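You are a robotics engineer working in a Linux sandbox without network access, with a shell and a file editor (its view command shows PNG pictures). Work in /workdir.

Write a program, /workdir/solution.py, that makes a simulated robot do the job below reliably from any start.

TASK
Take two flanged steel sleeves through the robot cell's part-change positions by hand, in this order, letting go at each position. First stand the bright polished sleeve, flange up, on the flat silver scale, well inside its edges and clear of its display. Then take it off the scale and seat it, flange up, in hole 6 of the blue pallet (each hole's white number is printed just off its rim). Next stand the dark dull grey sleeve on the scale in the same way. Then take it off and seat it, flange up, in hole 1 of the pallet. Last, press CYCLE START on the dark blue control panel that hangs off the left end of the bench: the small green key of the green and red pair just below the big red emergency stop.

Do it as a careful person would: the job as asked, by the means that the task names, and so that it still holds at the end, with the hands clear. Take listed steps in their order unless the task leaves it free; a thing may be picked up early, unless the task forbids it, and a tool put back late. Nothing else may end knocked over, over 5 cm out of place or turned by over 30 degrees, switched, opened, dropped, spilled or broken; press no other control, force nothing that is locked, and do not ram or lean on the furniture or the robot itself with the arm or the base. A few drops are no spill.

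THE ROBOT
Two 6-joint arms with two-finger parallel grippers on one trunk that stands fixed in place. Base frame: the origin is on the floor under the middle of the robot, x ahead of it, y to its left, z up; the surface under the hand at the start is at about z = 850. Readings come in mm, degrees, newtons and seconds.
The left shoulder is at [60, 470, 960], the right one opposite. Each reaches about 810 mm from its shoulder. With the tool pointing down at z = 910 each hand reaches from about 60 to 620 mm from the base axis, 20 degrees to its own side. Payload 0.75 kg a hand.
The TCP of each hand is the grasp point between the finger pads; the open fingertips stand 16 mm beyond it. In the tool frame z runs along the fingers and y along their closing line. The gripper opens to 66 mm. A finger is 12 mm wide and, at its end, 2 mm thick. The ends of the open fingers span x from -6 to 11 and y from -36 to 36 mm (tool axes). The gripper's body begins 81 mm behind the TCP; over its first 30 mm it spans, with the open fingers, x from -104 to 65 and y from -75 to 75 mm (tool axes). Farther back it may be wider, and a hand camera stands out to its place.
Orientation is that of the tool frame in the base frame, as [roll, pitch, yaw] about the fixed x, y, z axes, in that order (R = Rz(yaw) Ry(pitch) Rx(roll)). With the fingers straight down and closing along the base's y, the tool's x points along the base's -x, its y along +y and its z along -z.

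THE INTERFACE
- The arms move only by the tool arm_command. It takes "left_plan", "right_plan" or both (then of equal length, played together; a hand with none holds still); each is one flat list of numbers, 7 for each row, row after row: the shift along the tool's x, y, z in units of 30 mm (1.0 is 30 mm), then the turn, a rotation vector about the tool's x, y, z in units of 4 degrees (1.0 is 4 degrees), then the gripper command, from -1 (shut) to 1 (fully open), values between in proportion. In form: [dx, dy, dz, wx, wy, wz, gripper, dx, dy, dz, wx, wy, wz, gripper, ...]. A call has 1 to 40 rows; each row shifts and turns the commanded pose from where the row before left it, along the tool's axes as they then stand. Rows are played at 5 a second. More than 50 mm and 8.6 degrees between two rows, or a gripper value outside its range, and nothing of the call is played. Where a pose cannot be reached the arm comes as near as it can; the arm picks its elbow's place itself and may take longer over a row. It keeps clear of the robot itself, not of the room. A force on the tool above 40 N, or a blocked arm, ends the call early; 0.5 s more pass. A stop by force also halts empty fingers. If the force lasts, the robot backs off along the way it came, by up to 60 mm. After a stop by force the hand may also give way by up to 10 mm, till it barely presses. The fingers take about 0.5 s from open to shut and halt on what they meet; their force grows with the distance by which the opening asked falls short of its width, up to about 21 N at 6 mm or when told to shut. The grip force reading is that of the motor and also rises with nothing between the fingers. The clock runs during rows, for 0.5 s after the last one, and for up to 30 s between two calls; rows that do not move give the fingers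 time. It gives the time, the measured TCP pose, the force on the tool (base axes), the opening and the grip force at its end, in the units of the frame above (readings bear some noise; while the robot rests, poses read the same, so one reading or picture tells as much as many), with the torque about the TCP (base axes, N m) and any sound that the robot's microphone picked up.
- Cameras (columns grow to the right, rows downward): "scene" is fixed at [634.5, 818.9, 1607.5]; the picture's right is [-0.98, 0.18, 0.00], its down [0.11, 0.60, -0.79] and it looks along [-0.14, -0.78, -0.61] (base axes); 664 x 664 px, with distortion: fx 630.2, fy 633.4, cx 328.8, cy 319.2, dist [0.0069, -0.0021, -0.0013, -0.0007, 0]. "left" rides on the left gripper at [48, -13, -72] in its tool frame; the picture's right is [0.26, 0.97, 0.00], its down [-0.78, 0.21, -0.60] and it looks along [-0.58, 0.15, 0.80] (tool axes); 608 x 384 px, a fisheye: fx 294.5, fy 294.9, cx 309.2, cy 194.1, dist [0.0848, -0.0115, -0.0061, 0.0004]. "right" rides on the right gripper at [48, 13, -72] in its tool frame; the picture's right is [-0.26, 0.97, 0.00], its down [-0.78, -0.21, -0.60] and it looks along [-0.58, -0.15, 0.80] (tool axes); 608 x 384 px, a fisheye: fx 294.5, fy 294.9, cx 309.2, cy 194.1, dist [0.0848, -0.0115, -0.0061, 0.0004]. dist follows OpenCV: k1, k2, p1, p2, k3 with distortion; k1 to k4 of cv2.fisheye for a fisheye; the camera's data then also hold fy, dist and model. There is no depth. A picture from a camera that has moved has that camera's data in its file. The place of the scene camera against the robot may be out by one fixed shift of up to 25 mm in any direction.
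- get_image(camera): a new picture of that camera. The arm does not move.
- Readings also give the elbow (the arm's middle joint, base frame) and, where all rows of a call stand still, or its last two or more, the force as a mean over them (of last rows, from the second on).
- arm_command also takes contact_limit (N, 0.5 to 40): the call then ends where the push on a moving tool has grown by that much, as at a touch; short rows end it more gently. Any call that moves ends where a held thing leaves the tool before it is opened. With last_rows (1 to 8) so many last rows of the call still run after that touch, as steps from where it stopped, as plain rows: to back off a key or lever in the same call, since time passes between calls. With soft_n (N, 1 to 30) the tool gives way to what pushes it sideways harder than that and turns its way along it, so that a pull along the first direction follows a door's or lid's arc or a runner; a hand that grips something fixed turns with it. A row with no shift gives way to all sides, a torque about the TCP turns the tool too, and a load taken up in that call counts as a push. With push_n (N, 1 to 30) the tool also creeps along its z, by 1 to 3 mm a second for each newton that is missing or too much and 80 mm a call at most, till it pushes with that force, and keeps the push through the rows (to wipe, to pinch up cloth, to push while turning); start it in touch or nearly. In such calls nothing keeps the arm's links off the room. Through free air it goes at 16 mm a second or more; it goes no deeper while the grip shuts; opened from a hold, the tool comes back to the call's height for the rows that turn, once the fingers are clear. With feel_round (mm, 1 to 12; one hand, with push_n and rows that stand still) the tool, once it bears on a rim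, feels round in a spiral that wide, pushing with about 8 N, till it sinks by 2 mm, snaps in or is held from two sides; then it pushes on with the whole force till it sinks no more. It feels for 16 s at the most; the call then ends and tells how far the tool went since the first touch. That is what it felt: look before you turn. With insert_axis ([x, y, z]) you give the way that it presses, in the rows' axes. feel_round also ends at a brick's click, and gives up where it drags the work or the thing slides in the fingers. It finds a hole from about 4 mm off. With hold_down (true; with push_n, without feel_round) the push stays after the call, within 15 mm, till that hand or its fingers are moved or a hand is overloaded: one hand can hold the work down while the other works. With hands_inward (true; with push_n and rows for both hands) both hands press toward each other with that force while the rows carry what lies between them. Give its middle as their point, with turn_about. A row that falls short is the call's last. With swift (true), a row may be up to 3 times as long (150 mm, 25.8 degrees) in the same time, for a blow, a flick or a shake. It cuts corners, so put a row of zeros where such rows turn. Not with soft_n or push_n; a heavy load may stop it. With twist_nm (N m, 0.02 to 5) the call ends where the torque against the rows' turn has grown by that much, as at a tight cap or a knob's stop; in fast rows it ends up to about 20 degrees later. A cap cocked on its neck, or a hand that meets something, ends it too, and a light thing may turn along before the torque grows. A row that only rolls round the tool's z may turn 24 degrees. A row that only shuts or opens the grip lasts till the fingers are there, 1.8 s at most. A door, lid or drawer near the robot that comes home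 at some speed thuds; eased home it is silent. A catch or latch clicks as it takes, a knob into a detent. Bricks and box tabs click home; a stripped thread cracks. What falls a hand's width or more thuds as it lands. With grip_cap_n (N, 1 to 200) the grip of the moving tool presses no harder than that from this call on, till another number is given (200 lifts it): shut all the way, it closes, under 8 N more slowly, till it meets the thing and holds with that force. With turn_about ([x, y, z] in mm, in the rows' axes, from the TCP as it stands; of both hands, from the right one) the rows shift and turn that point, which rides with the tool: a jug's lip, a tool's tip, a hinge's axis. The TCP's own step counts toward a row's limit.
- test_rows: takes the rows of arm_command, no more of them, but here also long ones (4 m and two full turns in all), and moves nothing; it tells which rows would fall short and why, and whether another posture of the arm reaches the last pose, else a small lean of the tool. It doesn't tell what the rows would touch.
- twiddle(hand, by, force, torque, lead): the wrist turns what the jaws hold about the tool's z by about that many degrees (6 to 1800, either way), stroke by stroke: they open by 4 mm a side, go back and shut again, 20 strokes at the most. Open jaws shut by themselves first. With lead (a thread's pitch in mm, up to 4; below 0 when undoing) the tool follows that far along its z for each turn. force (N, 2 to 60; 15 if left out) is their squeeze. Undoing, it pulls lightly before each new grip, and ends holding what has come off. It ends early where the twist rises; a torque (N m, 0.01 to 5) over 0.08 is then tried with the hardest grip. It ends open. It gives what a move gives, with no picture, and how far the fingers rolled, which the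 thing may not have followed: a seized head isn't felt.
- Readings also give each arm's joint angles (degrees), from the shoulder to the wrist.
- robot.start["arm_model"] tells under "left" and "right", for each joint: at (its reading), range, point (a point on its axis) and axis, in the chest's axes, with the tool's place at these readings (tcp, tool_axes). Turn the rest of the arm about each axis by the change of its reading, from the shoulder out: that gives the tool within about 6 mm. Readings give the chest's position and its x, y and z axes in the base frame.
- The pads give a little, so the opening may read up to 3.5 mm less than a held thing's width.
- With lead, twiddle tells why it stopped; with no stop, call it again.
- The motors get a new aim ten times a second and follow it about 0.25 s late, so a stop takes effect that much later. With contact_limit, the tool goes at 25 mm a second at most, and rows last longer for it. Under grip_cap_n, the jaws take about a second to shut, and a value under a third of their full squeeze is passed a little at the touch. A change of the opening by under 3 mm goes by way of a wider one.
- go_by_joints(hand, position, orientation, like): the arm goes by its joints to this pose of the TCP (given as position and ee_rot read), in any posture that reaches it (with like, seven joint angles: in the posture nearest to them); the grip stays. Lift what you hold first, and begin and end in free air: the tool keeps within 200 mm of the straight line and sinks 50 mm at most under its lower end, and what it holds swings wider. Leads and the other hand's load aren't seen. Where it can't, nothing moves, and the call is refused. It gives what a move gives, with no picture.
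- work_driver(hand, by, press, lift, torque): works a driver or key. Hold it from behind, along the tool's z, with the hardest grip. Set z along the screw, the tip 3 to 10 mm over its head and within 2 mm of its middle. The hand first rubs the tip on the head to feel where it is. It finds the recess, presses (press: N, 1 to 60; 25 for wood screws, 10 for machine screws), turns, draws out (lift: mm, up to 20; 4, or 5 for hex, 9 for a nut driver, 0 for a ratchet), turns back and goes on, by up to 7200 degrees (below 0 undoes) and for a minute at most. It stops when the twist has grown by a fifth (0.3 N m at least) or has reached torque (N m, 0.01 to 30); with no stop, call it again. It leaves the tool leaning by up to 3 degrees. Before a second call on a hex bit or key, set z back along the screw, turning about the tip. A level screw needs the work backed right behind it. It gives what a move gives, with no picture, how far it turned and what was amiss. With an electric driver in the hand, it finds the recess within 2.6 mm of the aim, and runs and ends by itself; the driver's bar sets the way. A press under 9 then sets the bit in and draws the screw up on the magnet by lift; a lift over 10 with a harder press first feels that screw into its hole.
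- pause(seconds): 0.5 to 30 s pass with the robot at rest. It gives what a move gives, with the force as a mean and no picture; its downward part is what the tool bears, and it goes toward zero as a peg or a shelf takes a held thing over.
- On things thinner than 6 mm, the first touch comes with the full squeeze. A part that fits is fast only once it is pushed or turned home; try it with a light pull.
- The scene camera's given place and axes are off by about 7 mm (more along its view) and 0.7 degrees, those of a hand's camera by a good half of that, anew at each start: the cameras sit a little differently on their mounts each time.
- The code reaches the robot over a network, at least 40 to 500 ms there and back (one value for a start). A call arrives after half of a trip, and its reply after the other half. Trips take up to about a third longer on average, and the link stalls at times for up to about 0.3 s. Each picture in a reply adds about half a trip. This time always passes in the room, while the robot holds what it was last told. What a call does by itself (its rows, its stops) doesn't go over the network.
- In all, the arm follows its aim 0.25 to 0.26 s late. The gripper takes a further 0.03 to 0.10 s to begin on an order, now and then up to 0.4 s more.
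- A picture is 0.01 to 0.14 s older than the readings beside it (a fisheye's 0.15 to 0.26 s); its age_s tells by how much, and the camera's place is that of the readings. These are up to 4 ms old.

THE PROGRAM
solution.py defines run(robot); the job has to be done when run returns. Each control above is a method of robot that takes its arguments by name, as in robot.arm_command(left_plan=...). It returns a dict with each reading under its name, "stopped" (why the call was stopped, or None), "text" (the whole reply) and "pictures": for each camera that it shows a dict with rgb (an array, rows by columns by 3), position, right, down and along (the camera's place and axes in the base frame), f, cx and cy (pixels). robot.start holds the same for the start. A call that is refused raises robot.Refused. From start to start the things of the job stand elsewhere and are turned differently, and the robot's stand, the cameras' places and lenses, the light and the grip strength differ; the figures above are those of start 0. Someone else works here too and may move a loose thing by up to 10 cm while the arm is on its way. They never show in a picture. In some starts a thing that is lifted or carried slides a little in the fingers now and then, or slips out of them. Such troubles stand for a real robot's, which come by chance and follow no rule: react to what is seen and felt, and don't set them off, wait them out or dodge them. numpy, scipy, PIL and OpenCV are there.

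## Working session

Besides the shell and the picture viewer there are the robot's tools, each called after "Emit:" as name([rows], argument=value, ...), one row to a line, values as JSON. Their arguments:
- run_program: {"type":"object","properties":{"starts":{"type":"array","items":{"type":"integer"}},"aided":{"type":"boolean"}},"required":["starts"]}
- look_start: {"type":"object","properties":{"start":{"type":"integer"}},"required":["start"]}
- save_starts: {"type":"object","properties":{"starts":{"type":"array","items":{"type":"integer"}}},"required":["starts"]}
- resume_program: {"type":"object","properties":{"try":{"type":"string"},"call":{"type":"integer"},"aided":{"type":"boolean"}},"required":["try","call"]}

Start 0 reads:
time: 0.0
left_position: [300.8, 470.3, 1158.2]
left_ee_rot: [179.9, -0.2, 179.9]
left_wrist_force: [0.0, -0.1, 0.0]
left_ft_torque: [0.0, 0.07, 0.01]
left_grip_width: 66.1
left_finger_force: 0.1
left_joint angles: [0.0, -19.3, 0.0, 90.8, -0.1, 108.8, -0.2]
left_elbow: [18.9, 469.9, 1262.7]
right_position: [300.4, -470.1, 1158.1]
right_ee_rot: [-180.0, -0.4, -179.9]
right_wrist_force: [0.1, -0.2, 0.6]
right_ft_torque: [0.02, 0.01, 0.01]
right_grip_width: 65.9
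right_finger_force: 0.0
right_joint angles: [-0.1, -19.3, 0.0, 90.8, 0.0, 108.9, -0.2]
right_elbow: [19.3, -469.1, 1264.0]
chest position: [0.1, 0.1, 959.9]
chest axes: [[1.0, 0.0, 0.0], [0.0, 1.0, 0.0], [0.0, 0.0, 1.0]]
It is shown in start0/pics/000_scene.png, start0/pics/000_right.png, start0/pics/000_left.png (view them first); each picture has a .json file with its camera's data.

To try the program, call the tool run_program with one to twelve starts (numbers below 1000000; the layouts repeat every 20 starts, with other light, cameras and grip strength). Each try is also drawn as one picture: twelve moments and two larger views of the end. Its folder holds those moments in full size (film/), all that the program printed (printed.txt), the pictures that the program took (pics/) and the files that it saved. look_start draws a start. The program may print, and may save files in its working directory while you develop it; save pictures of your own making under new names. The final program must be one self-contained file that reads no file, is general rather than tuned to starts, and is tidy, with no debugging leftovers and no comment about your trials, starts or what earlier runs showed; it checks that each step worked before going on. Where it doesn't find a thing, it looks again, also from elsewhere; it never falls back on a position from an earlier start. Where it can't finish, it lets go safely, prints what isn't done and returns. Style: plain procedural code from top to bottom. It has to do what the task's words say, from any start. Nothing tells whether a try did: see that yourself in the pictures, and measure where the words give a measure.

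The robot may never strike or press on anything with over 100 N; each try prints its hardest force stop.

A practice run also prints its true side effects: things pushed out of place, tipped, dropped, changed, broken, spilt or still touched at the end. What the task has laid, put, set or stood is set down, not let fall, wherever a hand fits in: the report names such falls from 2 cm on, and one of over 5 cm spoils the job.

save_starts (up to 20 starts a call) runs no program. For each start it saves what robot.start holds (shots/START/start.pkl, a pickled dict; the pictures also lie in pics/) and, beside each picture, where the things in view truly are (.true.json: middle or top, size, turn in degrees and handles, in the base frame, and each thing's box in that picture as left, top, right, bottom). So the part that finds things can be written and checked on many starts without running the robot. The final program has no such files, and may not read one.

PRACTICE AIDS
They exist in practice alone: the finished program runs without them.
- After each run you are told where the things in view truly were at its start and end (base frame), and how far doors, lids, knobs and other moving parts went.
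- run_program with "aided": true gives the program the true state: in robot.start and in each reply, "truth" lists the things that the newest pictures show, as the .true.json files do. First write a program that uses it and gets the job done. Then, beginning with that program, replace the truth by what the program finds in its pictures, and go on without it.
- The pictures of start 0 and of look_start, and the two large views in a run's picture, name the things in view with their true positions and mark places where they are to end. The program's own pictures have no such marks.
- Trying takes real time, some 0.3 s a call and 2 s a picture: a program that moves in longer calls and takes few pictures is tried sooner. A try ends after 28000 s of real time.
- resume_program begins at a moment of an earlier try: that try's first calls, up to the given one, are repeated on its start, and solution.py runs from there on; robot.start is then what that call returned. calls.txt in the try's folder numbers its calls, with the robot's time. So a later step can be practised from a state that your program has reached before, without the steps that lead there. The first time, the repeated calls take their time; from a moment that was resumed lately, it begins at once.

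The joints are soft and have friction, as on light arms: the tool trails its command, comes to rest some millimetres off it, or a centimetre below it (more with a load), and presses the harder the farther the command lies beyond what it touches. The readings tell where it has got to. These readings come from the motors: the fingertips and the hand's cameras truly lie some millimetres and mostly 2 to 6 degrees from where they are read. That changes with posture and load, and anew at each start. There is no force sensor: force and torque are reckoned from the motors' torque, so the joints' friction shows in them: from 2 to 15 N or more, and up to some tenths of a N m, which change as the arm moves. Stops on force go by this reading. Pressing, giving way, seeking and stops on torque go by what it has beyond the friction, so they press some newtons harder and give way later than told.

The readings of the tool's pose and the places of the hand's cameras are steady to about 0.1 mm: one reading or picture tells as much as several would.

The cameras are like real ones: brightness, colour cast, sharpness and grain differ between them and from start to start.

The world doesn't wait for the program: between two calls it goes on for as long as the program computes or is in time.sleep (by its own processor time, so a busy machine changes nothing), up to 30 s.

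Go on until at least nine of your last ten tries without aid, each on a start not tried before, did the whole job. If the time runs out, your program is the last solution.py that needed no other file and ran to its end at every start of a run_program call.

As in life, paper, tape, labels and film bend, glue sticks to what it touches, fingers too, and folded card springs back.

```bash
cd /workdir; ls -laR . | head -50; cat start0/pics/*.json; nproc; free -g; python3 -c "import cv2, scipy, numpy; print(cv2.__version__, scipy.__version__, numpy.__version__)"; python3 --version
```

```text
.:
total 16
drwxr-xr-x  4 agent agent 4096 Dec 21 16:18 .
drwxr-xr-x 22 root  root  4096 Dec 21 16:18 ..
drwxr-xr-x  2 agent agent 4096 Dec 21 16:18 pics
drwxr-xr-x  3 agent agent 4096 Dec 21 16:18 start0

./pics:
total 8
drwxr-xr-x 2 agent agent 4096 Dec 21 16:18 .
drwxr-xr-x 4 agent agent 4096 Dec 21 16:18 ..

./start0:
total 12
drwxr-xr-x 3 agent agent 4096 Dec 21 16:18 .
drwxr-xr-x 4 agent agent 4096 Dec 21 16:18 ..
drwxr-xr-x 2 agent agent 4096 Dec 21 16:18 pics

./start0/pics:
total 1096
drwxr-xr-x 2 agent agent   4096 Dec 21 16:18 .
drwxr-xr-x 3 agent agent   4096 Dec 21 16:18 ..
-rw-r--r-- 1 agent agent    273 Jan  1  1970 000_left.json
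-rw-r--r-- 1 agent agent 259448 Jan  1  1970 000_left.png
-rw-r--r-- 1 agent agent    274 Jan  1  1970 000_right.json
-rw-r--r-- 1 agent agent 295417 Jan  1  1970 000_right.png
-rw-r--r-- 1 agent agent    276 Jan  1  1970 000_scene.json
-rw-r--r-- 1 agent agent 540405 Jan  1  1970 000_scene.png
{"position": [253.3, 458.4, 1229.7], "right": [-0.2532, 0.9675, 0.0004], "down": [0.7781, 0.2034, 0.5943], "along": [0.5749, 0.1507, -0.8043], "f": 294.5, "cx": 309.2, "cy": 194.1, "fy": 294.9, "dist": [0.0848, -0.0115, -0.0061, 0.0004], "model": "fisheye", "age_s": 0.233}{"position": [253.1, -457.7, 1230.2], "right": [0.2545, 0.9671, -0.0017], "down": [0.7791, -0.204, 0.5928], "along": [0.5729, -0.1522, -0.8054], "f": 294.5, "cx": 309.2, "cy": 194.1, "fy": 294.9, "dist": [0.0848, -0.0115, -0.0061, 0.0004], "model": "fisheye", "age_s": 0.24}{"position": [634.5, 818.9, 1607.5], "right": [-0.9831, 0.1829, 0.0], "down": [0.1121, 0.6022, -0.7904], "along": [-0.1446, -0.7771, -0.6126], "f": 630.2, "cx": 328.8, "cy": 319.2, "fy": 633.4, "dist": [0.0069, -0.0021, -0.0013, -0.0007, 0], "model": "radial", "age_s": 0.039}2
               total        used        free      shared  buff/cache   available
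Mem:               3           0           3           0           0           3
Swap:              0           0           0
4.12.0 1.16.1 2.3.5
Python 3.13.15
```

View /workdir/start0/pics/000_scene.png

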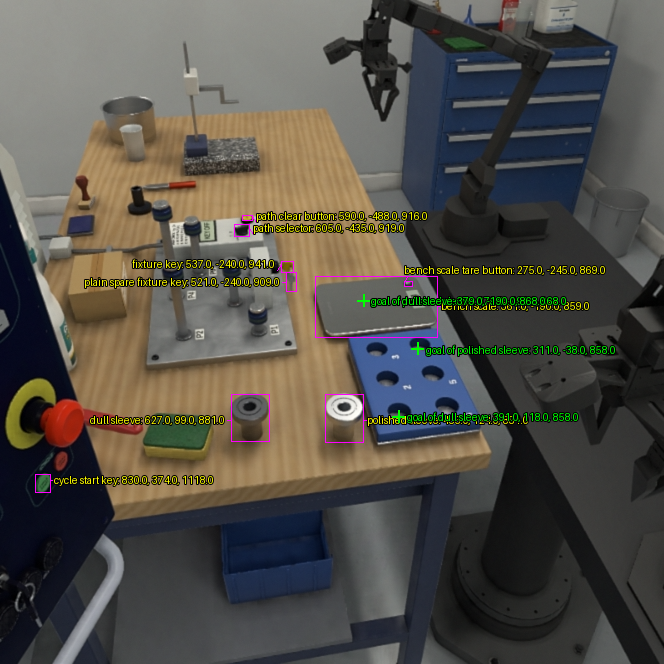

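View /workdir/start0/pics/000_left.png

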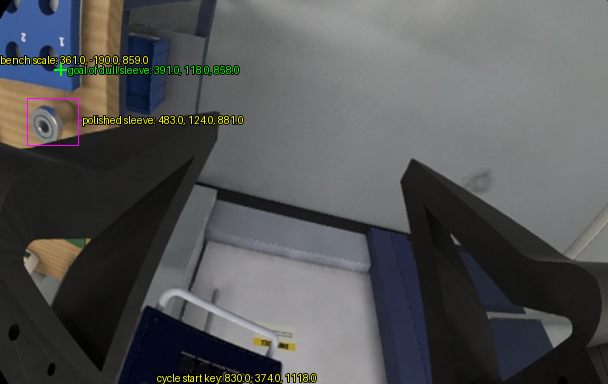

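View /workdir/start0/pics/000_right.png

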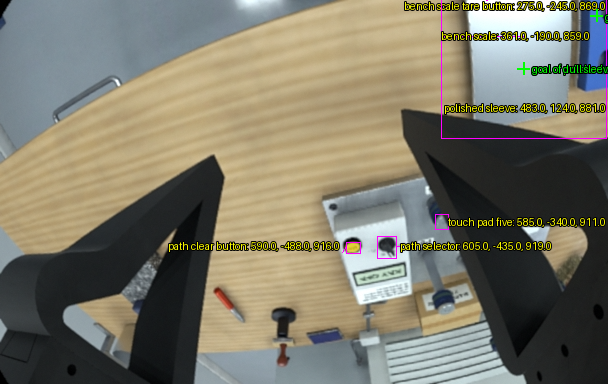

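Emit:
save_starts(starts=[0,1,2,3,4,5,6,7,8,9,10,11,12,13,14,15,16,17,18,19])

```text
shots/0: start.pkl, pics/000_scene.true.json, pics/000_right.true.json, pics/000_left.true.json
shots/1: start.pkl, pics/000_scene.true.json, pics/000_right.true.json, pics/000_left.true.json
shots/2: start.pkl, pics/000_scene.true.json, pics/000_right.true.json, pics/000_left.true.json
shots/3: start.pkl, pics/000_scene.true.json, pics/000_right.true.json, pics/000_left.true.json
shots/4: start.pkl, pics/000_scene.true.json, pics/000_right.true.json, pics/000_left.true.json
shots/5: start.pkl, pics/000_scene.true.json, pics/000_right.true.json, pics/000_left.true.json
shots/6: start.pkl, pics/000_scene.true.json, pics/000_right.true.json, pics/000_left.true.json
shots/7: start.pkl, pics/000_scene.true.json, pics/000_right.true.json, pics/000_left.true.json
shots/8: start.pkl, pics/000_scene.true.json, pics/000_right.true.json, pics/000_left.true.json
shots/9: start.pkl, pics/000_scene.true.json, pics/000_right.true.json, pics/000_left.true.json
shots/10: start.pkl, pics/000_scene.true.json, pics/000_right.true.json, pics/000_left.true.json
shots/11: start.pkl, pics/000_scene.true.json, pics/000_right.true.json, pics/000_left.true.json
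shots/12: start.pkl, pics/000_scene.true.json, pics/000_right.true.json, pics/000_left.true.json
shots/13: start.pkl, pics/000_scene.true.json, pics/000_right.true.json, pics/000_left.true.json
shots/14: start.pkl, pics/000_scene.true.json, pics/000_right.true.json, pics/000_left.true.json
shots/15: start.pkl, pics/000_scene.true.json, pics/000_right.true.json, pics/000_left.true.json
shots/16: start.pkl, pics/000_scene.true.json, pics/000_right.true.json, pics/000_left.true.json
shots/17: start.pkl, pics/000_scene.true.json, pics/000_right.true.json, pics/000_left.true.json
shots/18: start.pkl, pics/000_scene.true.json, pics/000_right.true.json, pics/000_left.true.json
shots/19: start.pkl, pics/000_scene.true.json, pics/000_right.true.json, pics/000_left.true.json
```

```bash
cd /workdir; ls shots/0 shots/0/pics; cat shots/0/pics/000_scene.true.json; echo; python3 -c "
import pickle,pprint
d=pickle.load(open('shots/0/start.pkl','rb'))
for k,v in d.items():
    if k=='pictures':
        for c,p in v.items():
            print(c,{a:(b if a!='rgb' else b.shape) for a,b in p.items()})
    else: print(k,':',v)
"
```

```text
shots/0:
pics
start.pkl

shots/0/pics:
000_left.json
000_left.png
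000_left.true.json
000_right.json
000_right.png
000_right.true.json
000_scene.json
000_scene.png
000_scene.true.json
{"time_s": 0.0, "things": [{"name": "polished sleeve", "centre": [483.0, 124.0, 881.0], "size": [58.0, 58.0, 62.0], "yaw": -126.0, "tilt": 0, "foot_top_z": [850.0, 912.0], "box": [325, 394, 363, 442]}, {"name": "bench scale pan", "top": [379.0, -190.0, 868.0], "size": [146.0, 140.0], "yaw": -90.0}, {"name": "pallet nest 6", "top": [311.0, -38.0, 858.0], "size": [38.0, 38.0], "yaw": -90.0}, {"name": "dull sleeve", "centre": [627.0, 99.0, 881.0], "size": [58.0, 58.0, 62.0], "yaw": -159.0, "tilt": 0, "foot_top_z": [850.0, 912.0], "box": [231, 394, 269, 441]}, {"name": "pallet nest 1", "top": [391.0, 118.0, 858.0], "size": [38.0, 38.0], "yaw": -90.0}, {"name": "cycle start key", "centre": [830.0, 374.0, 1118.0], "handles": [[828.0, 375.0, 1118.0]], "moves": "slides", "axis": [0.9, -0.44, 0.0], "now": -0.0, "shut_open": [0.0, 2.0], "box": [35, 474, 50, 492]}, {"name": "bench scale tare button", "centre": [275.0, -245.0, 869.0], "handles": [[275.0, -245.0, 871.0]], "moves": "slides", "axis": [0.0, 0.0, -1.0], "now": -0.0, "shut_open": [0.0, 2.0], "box": [404, 281, 412, 286]}, {"name": "path clear button", "centre": [590.0, -488.0, 916.0], "handles": [[590.0, -488.0, 920.0]], "moves": "slides", "axis": [0.0, 0.0, -1.0], "now": -0.0, "shut_open": [0.0, 4.0], "box": [242, 215, 252, 220]}, {"name": "path selector", "centre": [605.0, -435.0, 919.0], "handles": [[605.0, -435.0, 924.0]], "moves": "turns", "axis": [0.0, 0.0, -1.0], "pivot": [605.0, -435.0, 911.0], "now": 40.0, "shut_open": [0.0, 120.0], "box": [234, 224, 249, 236]}, {"name": "fixture key", "centre": [537.0, -240.0, 941.0], "size": [4.0, 21.0, 43.0], "yaw": -90.0, "tilt": 90, "foot_top_z": [930.0, 952.0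], "box": [281, 261, 293, 272]}, {"name": "touch pad five", "centre": [585.0, -340.0, 911.0], "handles": [[585.0, -340.0, 915.0]], "moves": "slides", "axis": [0.0, 0.0, -1.0], "now": -0.0, "shut_open": [0.0, 5.0]}, {"name": "plain spare fixture key", "centre": [521.0, -240.0, 909.0], "moves": "turns", "axis": [0.0, -1.0, 0.0], "pivot": [521.0, -240.0, 919.0], "now": 0.0, "shut_open": [0.0, 80.0], "box": [286, 272, 296, 291]}, {"name": "bench scale", "centre": [361.0, -190.0, 859.0], "size": [170.0, 220.0, 18.0], "yaw": -90.0, "tilt": 0, "foot_top_z": [850.0, 868.0], "box": [315, 276, 437, 337]}]}
stopped : None
text : time: 0.0
left_position: [300.8, 470.3, 1158.2]
left_ee_rot: [179.9, -0.2, 179.9]
left_wrist_force: [0.0, -0.1, 0.0]
left_ft_torque: [0.0, 0.07, 0.01]
left_grip_width: 66.1
left_finger_force: 0.1
left_joint angles: [0.0, -19.3, 0.0, 90.8, -0.1, 108.8, -0.2]
left_elbow: [18.9, 469.9, 1262.7]
right_position: [300.4, -470.1, 1158.1]
right_ee_rot: [-180.0, -0.4, -179.9]
right_wrist_force: [0.1, -0.2, 0.6]
right_ft_torque: [0.02, 0.01, 0.01]
right_grip_width: 65.9
right_finger_force: 0.0
right_joint angles: [-0.1, -19.3, 0.0, 90.8, 0.0, 108.9, -0.2]
right_elbow: [19.3, -469.1, 1264.0]
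chest position: [0.1, 0.1, 959.9]
chest axes: [[1.0, 0.0, 0.0], [0.0, 1.0, 0.0], [0.0, 0.0, 1.0]]
time : 0.0
left_position : [300.8, 470.3, 1158.2]
left_ee_rot : [179.9, -0.2, 179.9]
left_wrist_force : [0.0, -0.1, 0.0]
left_ft_torque : [0.0, 0.07, 0.01]
left_grip_width : 66.1
left_finger_force : 0.1
left_joint angles : [0.0, -19.3, 0.0, 90.8, -0.1, 108.8, -0.2]
left_elbow : [18.9, 469.9, 1262.7]
right_position : [300.4, -470.1, 1158.1]
right_ee_rot : [-180.0, -0.4, -179.9]
right_wrist_force : [0.1, -0.2, 0.6]
right_ft_torque : [0.02, 0.01, 0.01]
right_grip_width : 65.9
right_finger_force : 0.0
right_joint angles : [-0.1, -19.3, 0.0, 90.8, 0.0, 108.9, -0.2]
right_elbow : [19.3, -469.1, 1264.0]
chest position : [0.1, 0.1, 959.9]
chest axes : [[1.0, 0.0, 0.0], [0.0, 1.0, 0.0], [0.0, 0.0, 1.0]]
scene {'position': array([ 634.5,  818.9, 1607.5]), 'right': array([-0.9831,  0.1829,  0.    ]), 'down': array([ 0.1121,  0.6022, -0.7904]), 'along': array([-0.1446, -0.7771, -0.6126]), 'f': 630.2, 'cx': 328.8, 'cy': 319.2, 'fy': 633.4, 'dist': array([ 0.0069, -0.0021, -0.0013, -0.0007,  0.    ]), 'model': 'radial', 'age_s': 0.039, 'rgb': (664, 664, 3)}
right {'position': array([ 253.1, -457.7, 1230.2]), 'right': array([ 0.2545,  0.9671, -0.0017]), 'down': array([ 0.7791, -0.204 ,  0.5928]), 'along': array([ 0.5729, -0.1522, -0.8054]), 'f': 294.5, 'cx': 309.2, 'cy': 194.1, 'fy': 294.9, 'dist': array([ 0.0848, -0.0115, -0.0061,  0.0004]), 'model': 'fisheye', 'age_s': 0.24, 'rgb': (384, 608, 3)}
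left {'position': array([ 253.3,  458.4, 1229.7]), 'right': array([-2.532e-01,  9.675e-01,  4.000e-04]), 'down': array([0.7781, 0.2034, 0.5943]), 'along': array([ 0.5749,  0.1507, -0.8043]), 'f': 294.5, 'cx': 309.2, 'cy': 194.1, 'fy': 294.9, 'dist': array([ 0.0848, -0.0115, -0.0061,  0.0004]), 'model': 'fisheye', 'age_s': 0.233, 'rgb': (384, 608, 3)}
arm_model : {'left': {'at': [-0.02, -19.28, 0.0, 90.81, -0.06, 108.76, -0.22], 'range': [[-175.0, 175.0], [-104.0, 70.0], [0.0, 0.0], [2.0, 178.0], [-175.0, 175.0], [-105.0, 126.0], [-175.0, 175.0]], 'point': [[60.0, 470.0, -48.0], [60.0, 470.0, 0.0], [60.0, 470.0, 0.0], [17.1, 470.0, 302.8], [206.8, 470.1, 366.2], [301.7, 470.1, 397.9], [301.2, 470.2, 293.2]], 'axis': [[0.0, 0.0, -1.0], [-0.0004, 1.0, 0.0], [0.0, 0.0, 0.0], [-0.0004, 1.0, 0.0], [-0.9485, -0.0004, -0.3169], [-0.0007, 1.0, 0.001], [0.0049, -0.001, 1.0]], 'slides': [False, False, False, False, False, False, False], 'tcp': [300.8, 470.3, 198.2], 'tool_axes': [[-1.0, 0.0023, 0.0041], [0.0023, 1.0, 0.0009], [-0.0041, 0.001, -1.0]]}, 'right': {'at': [-0.06, -19.29, 0.0, 90.78, 0.04, 108.91, -0.21], 'range': [[-175.0, 175.0], [-104.0, 70.0], [0.0, 0.0], [2.0, 178.0], [-175.0, 175.0], [-105.0, 126.0], [-175.0, 175.0]], 'point': [[60.0, -470.0, -48.1], [60.0, -470.0, 0.0], [60.0, -470.0, 0.0], [17.1, -470.0, 302.8], [206.8, -470.2, 366.3], [301.6, -470.3, 398.1], [300.9, -470.2, 293.3]], 'axis': [[0.0, 0.0, 1.0], [0.0011, 1.0, 0.0], [0.0, 0.0, 0.0], [0.0011, 1.0, 0.0], [0.9483, -0.001, 0.3175], [0.0008, 1.0, 0.0007], [-0.007, 0.0007, -1.0]], 'slides': [False, False, False, False, False, False, False], 'tcp': [300.3, -470.1, 198.3], 'tool_axes': [[-1.0, -0.002, 0.0062], [-0.002, 1.0, 0.0008], [-0.0062, 0.0007, -1.0]]}}
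```

```bash
cd /workdir; mkdir -p dev; cat > dev/mont.py <<'E'
import pickle,cv2,numpy as np
for g in range(5):
    ims=[pickle.load(open(f'shots/{s}/start.pkl','rb'))['pictures']['scene']['rgb'][:,:,::-1].copy() for s in range(g*4,g*4+4)]
    for i,im in enumerate(ims): cv2.putText(im,str(g*4+i),(5,25),0,0.9,(0,255,255),2)
    cv2.imwrite(f'dev/m{g}.png',np.vstack([np.hstack(ims[:2]),np.hstack(ims[2:])]))
E
python3 dev/mont.py
```

```text
(no output)
```

View /workdir/dev/m0.png

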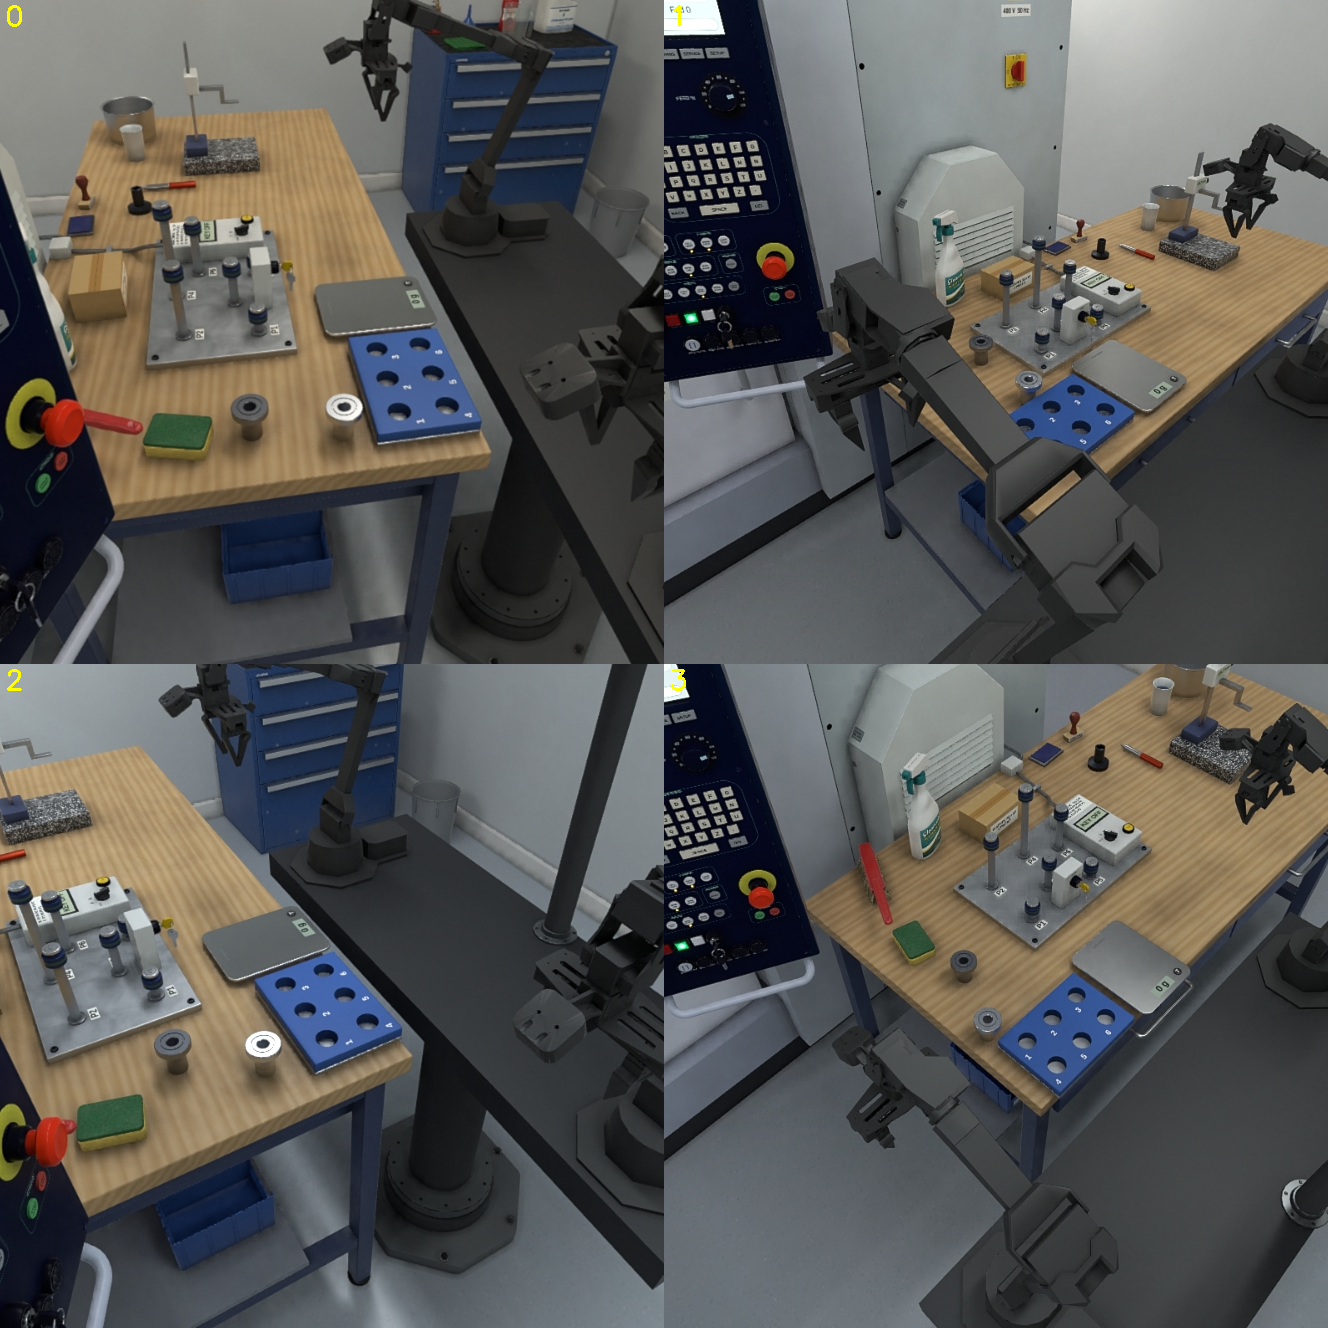

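View /workdir/dev/m1.png

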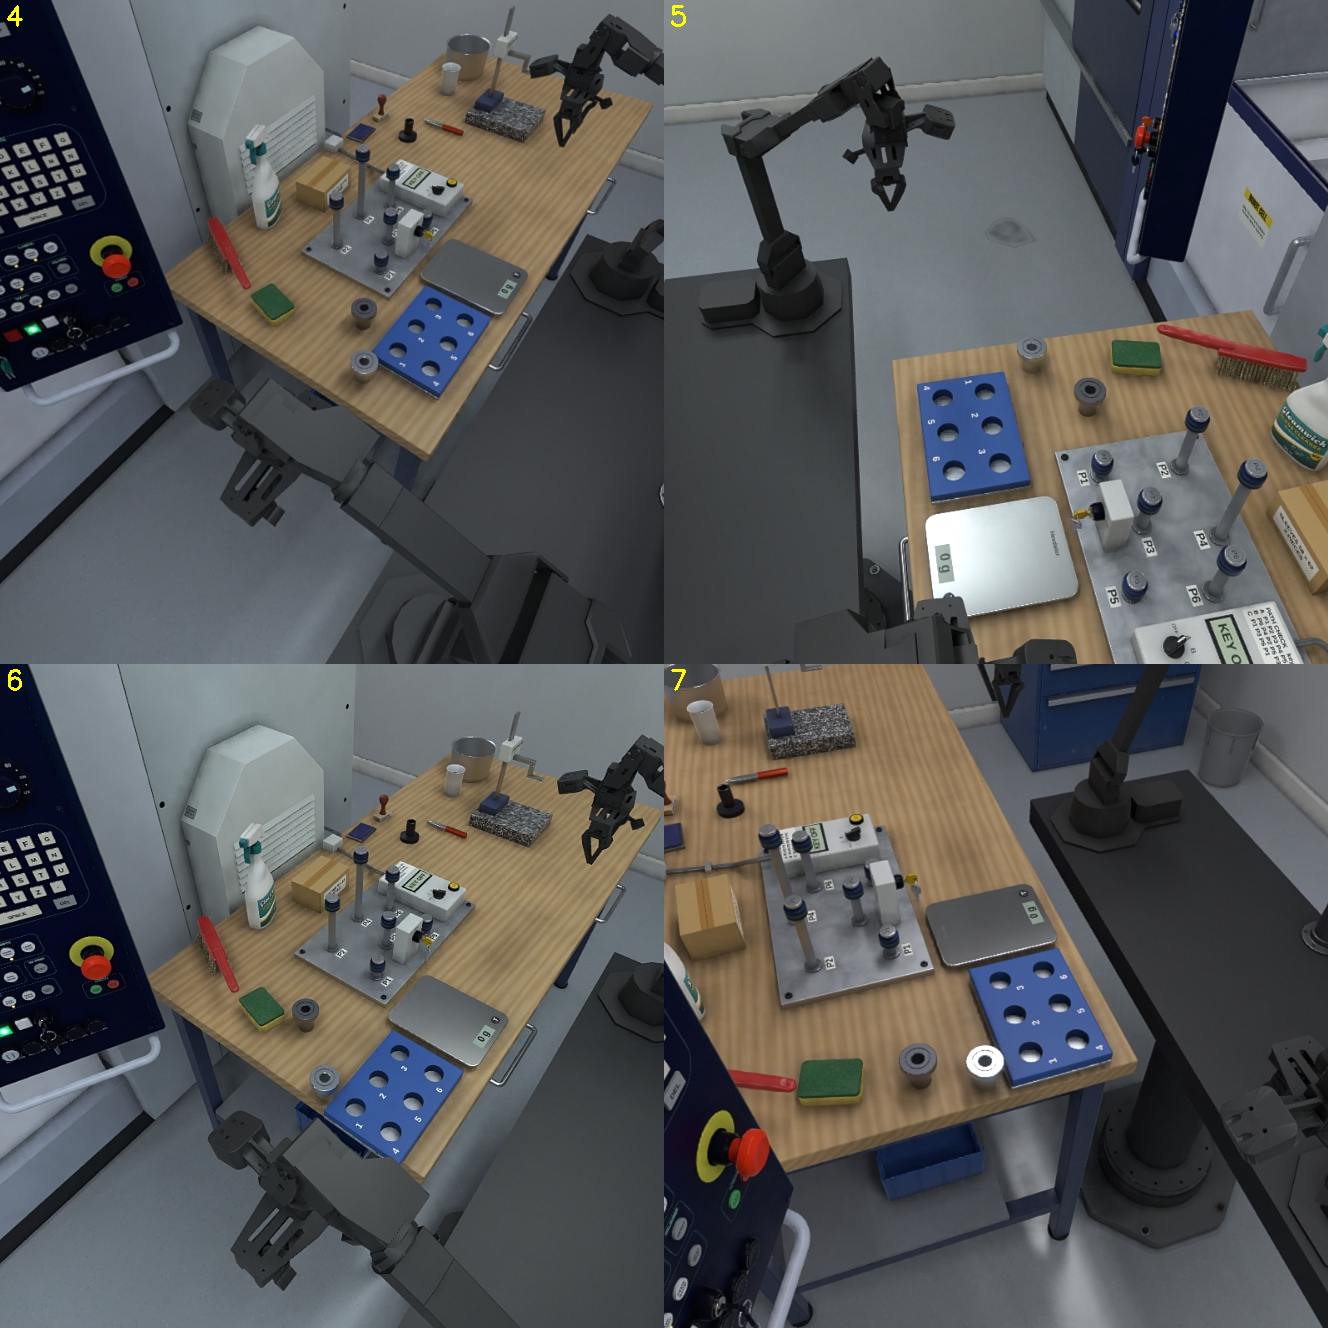

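```bash
cd /workdir; cat > dev/tr.py <<'E'
import json,pickle,numpy as np
for s in range(20):
    T={}
    for c in ['scene','left','right']:
        for t in json.load(open(f'shots/{s}/pics/000_{c}.true.json'))['things']: T[t['name']]=t
    d=pickle.load(open(f'shots/{s}/start.pkl','rb'))
    def g(n):
        t=T.get(n)
        if not t: return None
        return [int(v) for v in t.get('centre',t.get('top'))]+([int(t['yaw'])] if 'yaw' in t and 'sleeve' not in n else [])
    print(s,'P',g('polished sleeve'),'D',g('dull sleeve'),'pan',g('bench scale pan'),'n6',g('pallet nest 6'),'n1',g('pallet nest 1'),'key',g('cycle start key'),T.get('cycle start key',{}).get('axis'))
    print('    ',d['left_position'],d['pictures']['scene']['position'],d['pictures']['scene']['along'],d['pictures']['scene']['f'],d['pictures']['left']['f'],T['polished sleeve']['size'],T['bench scale']['size'], d['chest position'])
E
python3 dev/tr.py
```

```text
0 P [483, 124, 881] D [627, 99, 881] pan [379, -190, 868, -90] n6 [311, -38, 858, -90] n1 [391, 118, 858, -90] key [830, 374, 1118] [0.9, -0.44, 0.0]
     [300.8, 470.3, 1158.2] [ 634.5  818.9 1607.5] [-0.1446 -0.7771 -0.6126] 630.2 294.5 [58.0, 58.0, 62.0] [170.0, 220.0, 18.0] [0.1, 0.1, 959.9]
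1 P [450, 53, 881] D [626, 37, 881] pan [368, -176, 868, -90] n6 [300, -24, 858, -90] n1 [380, 132, 858, -90] key [780, 424, 1118] [0.9, -0.44, 0.0]
     [300.4, 470.1, 1158.0] [-117.   655.5 1610.2] [ 0.6281 -0.5606 -0.5397] 507.5 294.5 [58.0, 58.0, 62.0] [170.0, 220.0, 18.0] [0.1, 0.0, 960.0]
2 P [491, 56, 881] D [615, -20, 881] pan [370, -240, 868, -90] n6 [302, -88, 858, -90] n1 [382, 68, 858, -90] key [830, 324, 1118] [0.9, -0.44, 0.0]
     [300.5, 470.4, 1157.8] [ 755.   705.9 1657.4] [-0.365  -0.6586 -0.658 ] 646.6 294.5 [58.0, 58.0, 62.0] [170.0, 220.0, 18.0] [0.1, 0.1, 960.0]
3 P [454, 151, 881] D [596, 80, 881] pan [362, -190, 868, -90] n6 [294, -38, 858, -90] n1 [374, 118, 858, -90] key [830, 374, 1118] [0.9, -0.44, 0.0]
     [300.2, 469.7, 1158.3] [ -77.5  687.8 2098.3] [ 0.392  -0.4124 -0.8224] 696.8 294.5 [58.0, 58.0, 62.0] [170.0, 220.0, 18.0] [-0.1, 0.0, 960.0]
4 P [412, 131, 881] D [491, 14, 881] pan [368, -262, 868, -90] n6 [300, -110, 858, -90] n1 [380, 46, 858, -90] key [780, 374, 1118] [0.9, -0.44, 0.0]
     [300.4, 470.2, 1158.5] [ 118.   626.8 1762.3] [ 0.3687 -0.5015 -0.7827] 493.7 294.5 [58.0, 58.0, 62.0] [170.0, 220.0, 18.0] [-0.0, 0.1, 959.9]
5 P [534, 178, 881] D [616, 57, 881] pan [418, -195, 868, -90] n6 [350, -43, 858, -90] n1 [430, 113, 858, -90] key [830, 424, 1118] [0.9, -0.44, 0.0]
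     [303.6, 289.1, 1225.0] [ 310.6 -624.9 1862. ] [ 0.1213  0.6845 -0.7189] 648.3 294.5 [58.0, 58.0, 62.0] [170.0, 220.0, 18.0] [-0.1, 0.0, 960.1]
6 P [504, 175, 881] D [640, 67, 881] pan [418, -133, 868, -90] n6 [350, 19, 858, -90] n1 [430, 175, 858, -90] key [830, 374, 1118] [0.9, -0.44, 0.0]Traceback (most recent call last):
  File "/workdir/dev/tr.py", line 12, in <module>
    print('    ',d['left_position'],d['pictures']['scene']['position'],d['pictures']['scene']['along'],d['pictures']['scene']['f'],d['pictures']['left']['f'],T['polished sleeve']['size'],T['bench scale']['size'], d['chest position'])
                                                                                                                                                                                           ~^^^^^^^^^^^^^^^
KeyError: 'bench scale'
```

```bash
cd /workdir; sed -i "s/,T\['polished sleeve'\]\['size'\],T\['bench scale'\]\['size'\], d\['chest position'\]/,d['right_position'],d['left_ee_rot']/" dev/tr.py; python3 dev/tr.py; python3 - <<'E'
import cv2,numpy as np
for g in (2,3,4):
    im=cv2.imread(f'/workdir/dev/m{g}.png'); cv2.imwrite(f'/workdir/dev/m{g}s.png',cv2.resize(im,None,fx=0.8,fy=0.8,interpolation=cv2.INTER_AREA))
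E
```

```text
0 P [483, 124, 881] D [627, 99, 881] pan [379, -190, 868, -90] n6 [311, -38, 858, -90] n1 [391, 118, 858, -90] key [830, 374, 1118] [0.9, -0.44, 0.0]
     [300.8, 470.3, 1158.2] [ 634.5  818.9 1607.5] [-0.1446 -0.7771 -0.6126] 630.2 294.5 [300.4, -470.1, 1158.1] [179.9, -0.2, 179.9]
1 P [450, 53, 881] D [626, 37, 881] pan [368, -176, 868, -90] n6 [300, -24, 858, -90] n1 [380, 132, 858, -90] key [780, 424, 1118] [0.9, -0.44, 0.0]
     [300.4, 470.1, 1158.0] [-117.   655.5 1610.2] [ 0.6281 -0.5606 -0.5397] 507.5 294.5 [300.5, -469.7, 1158.2] [180.0, -0.4, -179.8]
2 P [491, 56, 881] D [615, -20, 881] pan [370, -240, 868, -90] n6 [302, -88, 858, -90] n1 [382, 68, 858, -90] key [830, 324, 1118] [0.9, -0.44, 0.0]
     [300.5, 470.4, 1157.8] [ 755.   705.9 1657.4] [-0.365  -0.6586 -0.658 ] 646.6 294.5 [300.7, -469.5, 1158.3] [-179.9, -0.4, -180.0]
3 P [454, 151, 881] D [596, 80, 881] pan [362, -190, 868, -90] n6 [294, -38, 858, -90] n1 [374, 118, 858, -90] key [830, 374, 1118] [0.9, -0.44, 0.0]
     [300.2, 469.7, 1158.3] [ -77.5  687.8 2098.3] [ 0.392  -0.4124 -0.8224] 696.8 294.5 [300.5, -470.3, 1158.1] [179.9, -0.3, -179.9]
4 P [412, 131, 881] D [491, 14, 881] pan [368, -262, 868, -90] n6 [300, -110, 858, -90] n1 [380, 46, 858, -90] key [780, 374, 1118] [0.9, -0.44, 0.0]
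     [300.4, 470.2, 1158.5] [ 118.   626.8 1762.3] [ 0.3687 -0.5015 -0.7827] 493.7 294.5 [300.6, -470.3, 1158.2] [-179.9, -0.4, -180.0]
5 P [534, 178, 881] D [616, 57, 881] pan [418, -195, 868, -90] n6 [350, -43, 858, -90] n1 [430, 113, 858, -90] key [830, 424, 1118] [0.9, -0.44, 0.0]
     [303.6, 289.1, 1225.0] [ 310.6 -624.9 1862. ] [ 0.1213  0.6845 -0.7189] 648.3 294.5 [300.5, -470.1, 1158.2] [179.7, -0.3, 180.0]
6 P [504, 175, 881] D [640, 67, 881] pan [418, -133, 868, -90] n6 [350, 19, 858, -90] n1 [430, 175, 858, -90] key [830, 374, 1118] [0.9, -0.44, 0.0]
     [300.1, 469.9, 1158.0] [ 162.1  610.4 1771.1] [ 0.4165 -0.5331 -0.7364] 525.7 294.5 [300.5, -470.1, 1158.1] [179.9, -0.4, -180.0]
7 P [510, 114, 881] D [606, 79, 881] pan [418, -209, 868, -90] n6 [350, -57, 858, -90] n1 [430, 99, 858, -90] key [830, 324, 1118] [0.9, -0.44, 0.0]
     [300.5, 470.0, 1157.7] [ 650.9  662.7 1747.4] [-0.201  -0.6106 -0.766 ] 657.8 294.5 [300.7, -470.2, 1157.9] [180.0, -0.4, -179.9]
8 P [428, 177, 881] D [618, -24, 881] pan [418, -254, 868, -90] n6 [350, -102, 858, -90] n1 [430, 54, 858, -90] key [830, 374, 1118] [0.9, -0.44, 0.0]
     [300.3, 470.3, 1158.4] [ 695.7  670.6 1773.9] [-0.266  -0.5608 -0.784 ] 720.4 294.5 [300.3, -469.8, 1158.4] [180.0, -0.3, -180.0]
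9 P [380, 174, 889] D [489, 110, 881] pan [368, -134, 868, -90] n6 [300, 18, 858, -90] n1 [380, 174, 858, -90] key [780, 374, 1118] [0.9, -0.44, 0.0]
     [305.5, 286.7, 1225.0] [-324.9  491.  2056.7] [ 0.5825 -0.3306 -0.7425] 694.3 294.5 [300.4, -469.9, 1158.6] [179.6, -0.4, -180.0]
10 P [459, 156, 881] D [517, -32, 881] pan [356, -190, 868, -90] n6 [288, -38, 858, -90] n1 [368, 118, 858, -90] key [830, 374, 1118] [0.9, -0.44, 0.0]
     [300.1, 469.9, 1157.8] [-144.9  421.8 1739.6] [ 0.6449 -0.3697 -0.6689] 500.4 294.5 [300.5, -469.7, 1158.5] [179.9, -0.5, -179.9]
11 P [498, 125, 881] D [633, 108, 881] pan [418, -175, 868, -90] n6 [350, -23, 858, -90] n1 [430, 133, 858, -90] key [830, 324, 1118] [0.9, -0.44, 0.0]
     [274.1, 224.5, 1224.8] [ 553.4  502.5 1896.3] [-0.0127 -0.5166 -0.8562] 681.9 294.5 [300.8, -470.0, 1158.1] [179.7, -0.4, 179.9]
12 P [491, 180, 881] D [511, -51, 881] pan [368, -151, 868, -90] n6 [300, 1, 858, -90] n1 [380, 157, 858, -90] key [780, 374, 1118] [0.9, -0.44, 0.0]
     [300.4, 470.2, 1158.2] [ 734.9  604.9 1803.6] [-0.3222 -0.5168 -0.7931] 644.8 294.5 [300.4, -470.0, 1158.6] [-179.9, -0.4, 179.9]
13 P [451, 168, 881] D [504, 81, 881] pan [368, -149, 868, -90] n6 [300, 3, 858, -90] n1 [380, 159, 858, -90] key [780, 374, 1118] [0.9, -0.44, 0.0]
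     [274.0, 224.3, 1224.7] [ 631.8  554.  1882.6] [-0.1693 -0.449  -0.8774] 733.4 294.5 [300.6, -469.9, 1158.3] [179.6, -0.4, 179.8]
14 P [380, 197, 889] D [561, 39, 881] pan [368, -111, 868, -90] n6 [300, 41, 858, -90] n1 [380, 197, 858, -90] key [780, 424, 1118] [0.9, -0.44, 0.0]
     [281.9, 309.0, 1225.6] [-225.7  505.9 1638. ] [ 0.7089 -0.4162 -0.5694] 504.4 294.5 [300.6, -470.3, 1158.2] [179.9, -0.4, 179.9]
15 P [526, 193, 881] D [579, -4, 881] pan [418, -216, 868, -90] n6 [350, -64, 858, -90] n1 [430, 92, 858, -90] key [830, 424, 1118] [0.9, -0.44, 0.0]
     [267.7, 232.6, 1224.9] [ 759.7  768.6 1699.9] [-0.2638 -0.657  -0.7062] 833.5 294.5 [300.2, -469.9, 1158.6] [179.6, -0.3, -180.0]
16 P [380, 170, 889] D [495, 40, 881] pan [368, -138, 868, -90] n6 [300, 14, 858, -90] n1 [380, 170, 858, -90] key [780, 374, 1118] [0.9, -0.44, 0.0]
     [300.2, 469.8, 1158.2] [-196.   342.4 1729.2] [ 0.6808 -0.3115 -0.663 ] 501.1 294.5 [300.6, -470.1, 1158.6] [179.9, -0.3, -179.9]
17 P [477, 134, 881] D [590, -3, 881] pan [377, -190, 868, -90] n6 [309, -38, 858, -90] n1 [389, 118, 858, -90] key [830, 374, 1118] [0.9, -0.44, 0.0]
     [282.3, 215.1, 1223.9] [ 758.2  639.  1791. ] [-0.279  -0.5357 -0.797 ] 747.3 294.5 [300.4, -470.0, 1158.5] [179.7, -0.1, -180.0]
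18 P [450, 140, 881] D [645, 39, 881] pan [368, -179, 868, -90] n6 [300, -27, 858, -90] n1 [380, 129, 858, -90] key [780, 424, 1118] [0.9, -0.44, 0.0]
     [296.6, 294.6, 1225.4] [ 125.4 -642.6 1796.2] [ 0.2647  0.7062 -0.6567] 676.2 294.5 [300.7, -470.2, 1158.7] [179.8, -0.4, 179.9]
19 P [368, 168, 889] D [480, 133, 881] pan [356, -140, 868, -90] n6 [288, 12, 858, -90] n1 [368, 168, 858, -90] key [830, 424, 1118] [0.9, -0.44, 0.0]
     [275.9, 223.3, 1225.6] [-188.   438.3 1737.1] [ 0.6689 -0.3531 -0.6541] 489.9 294.5 [300.5, -470.2, 1158.3] [179.6, -0.2, 180.0]
```

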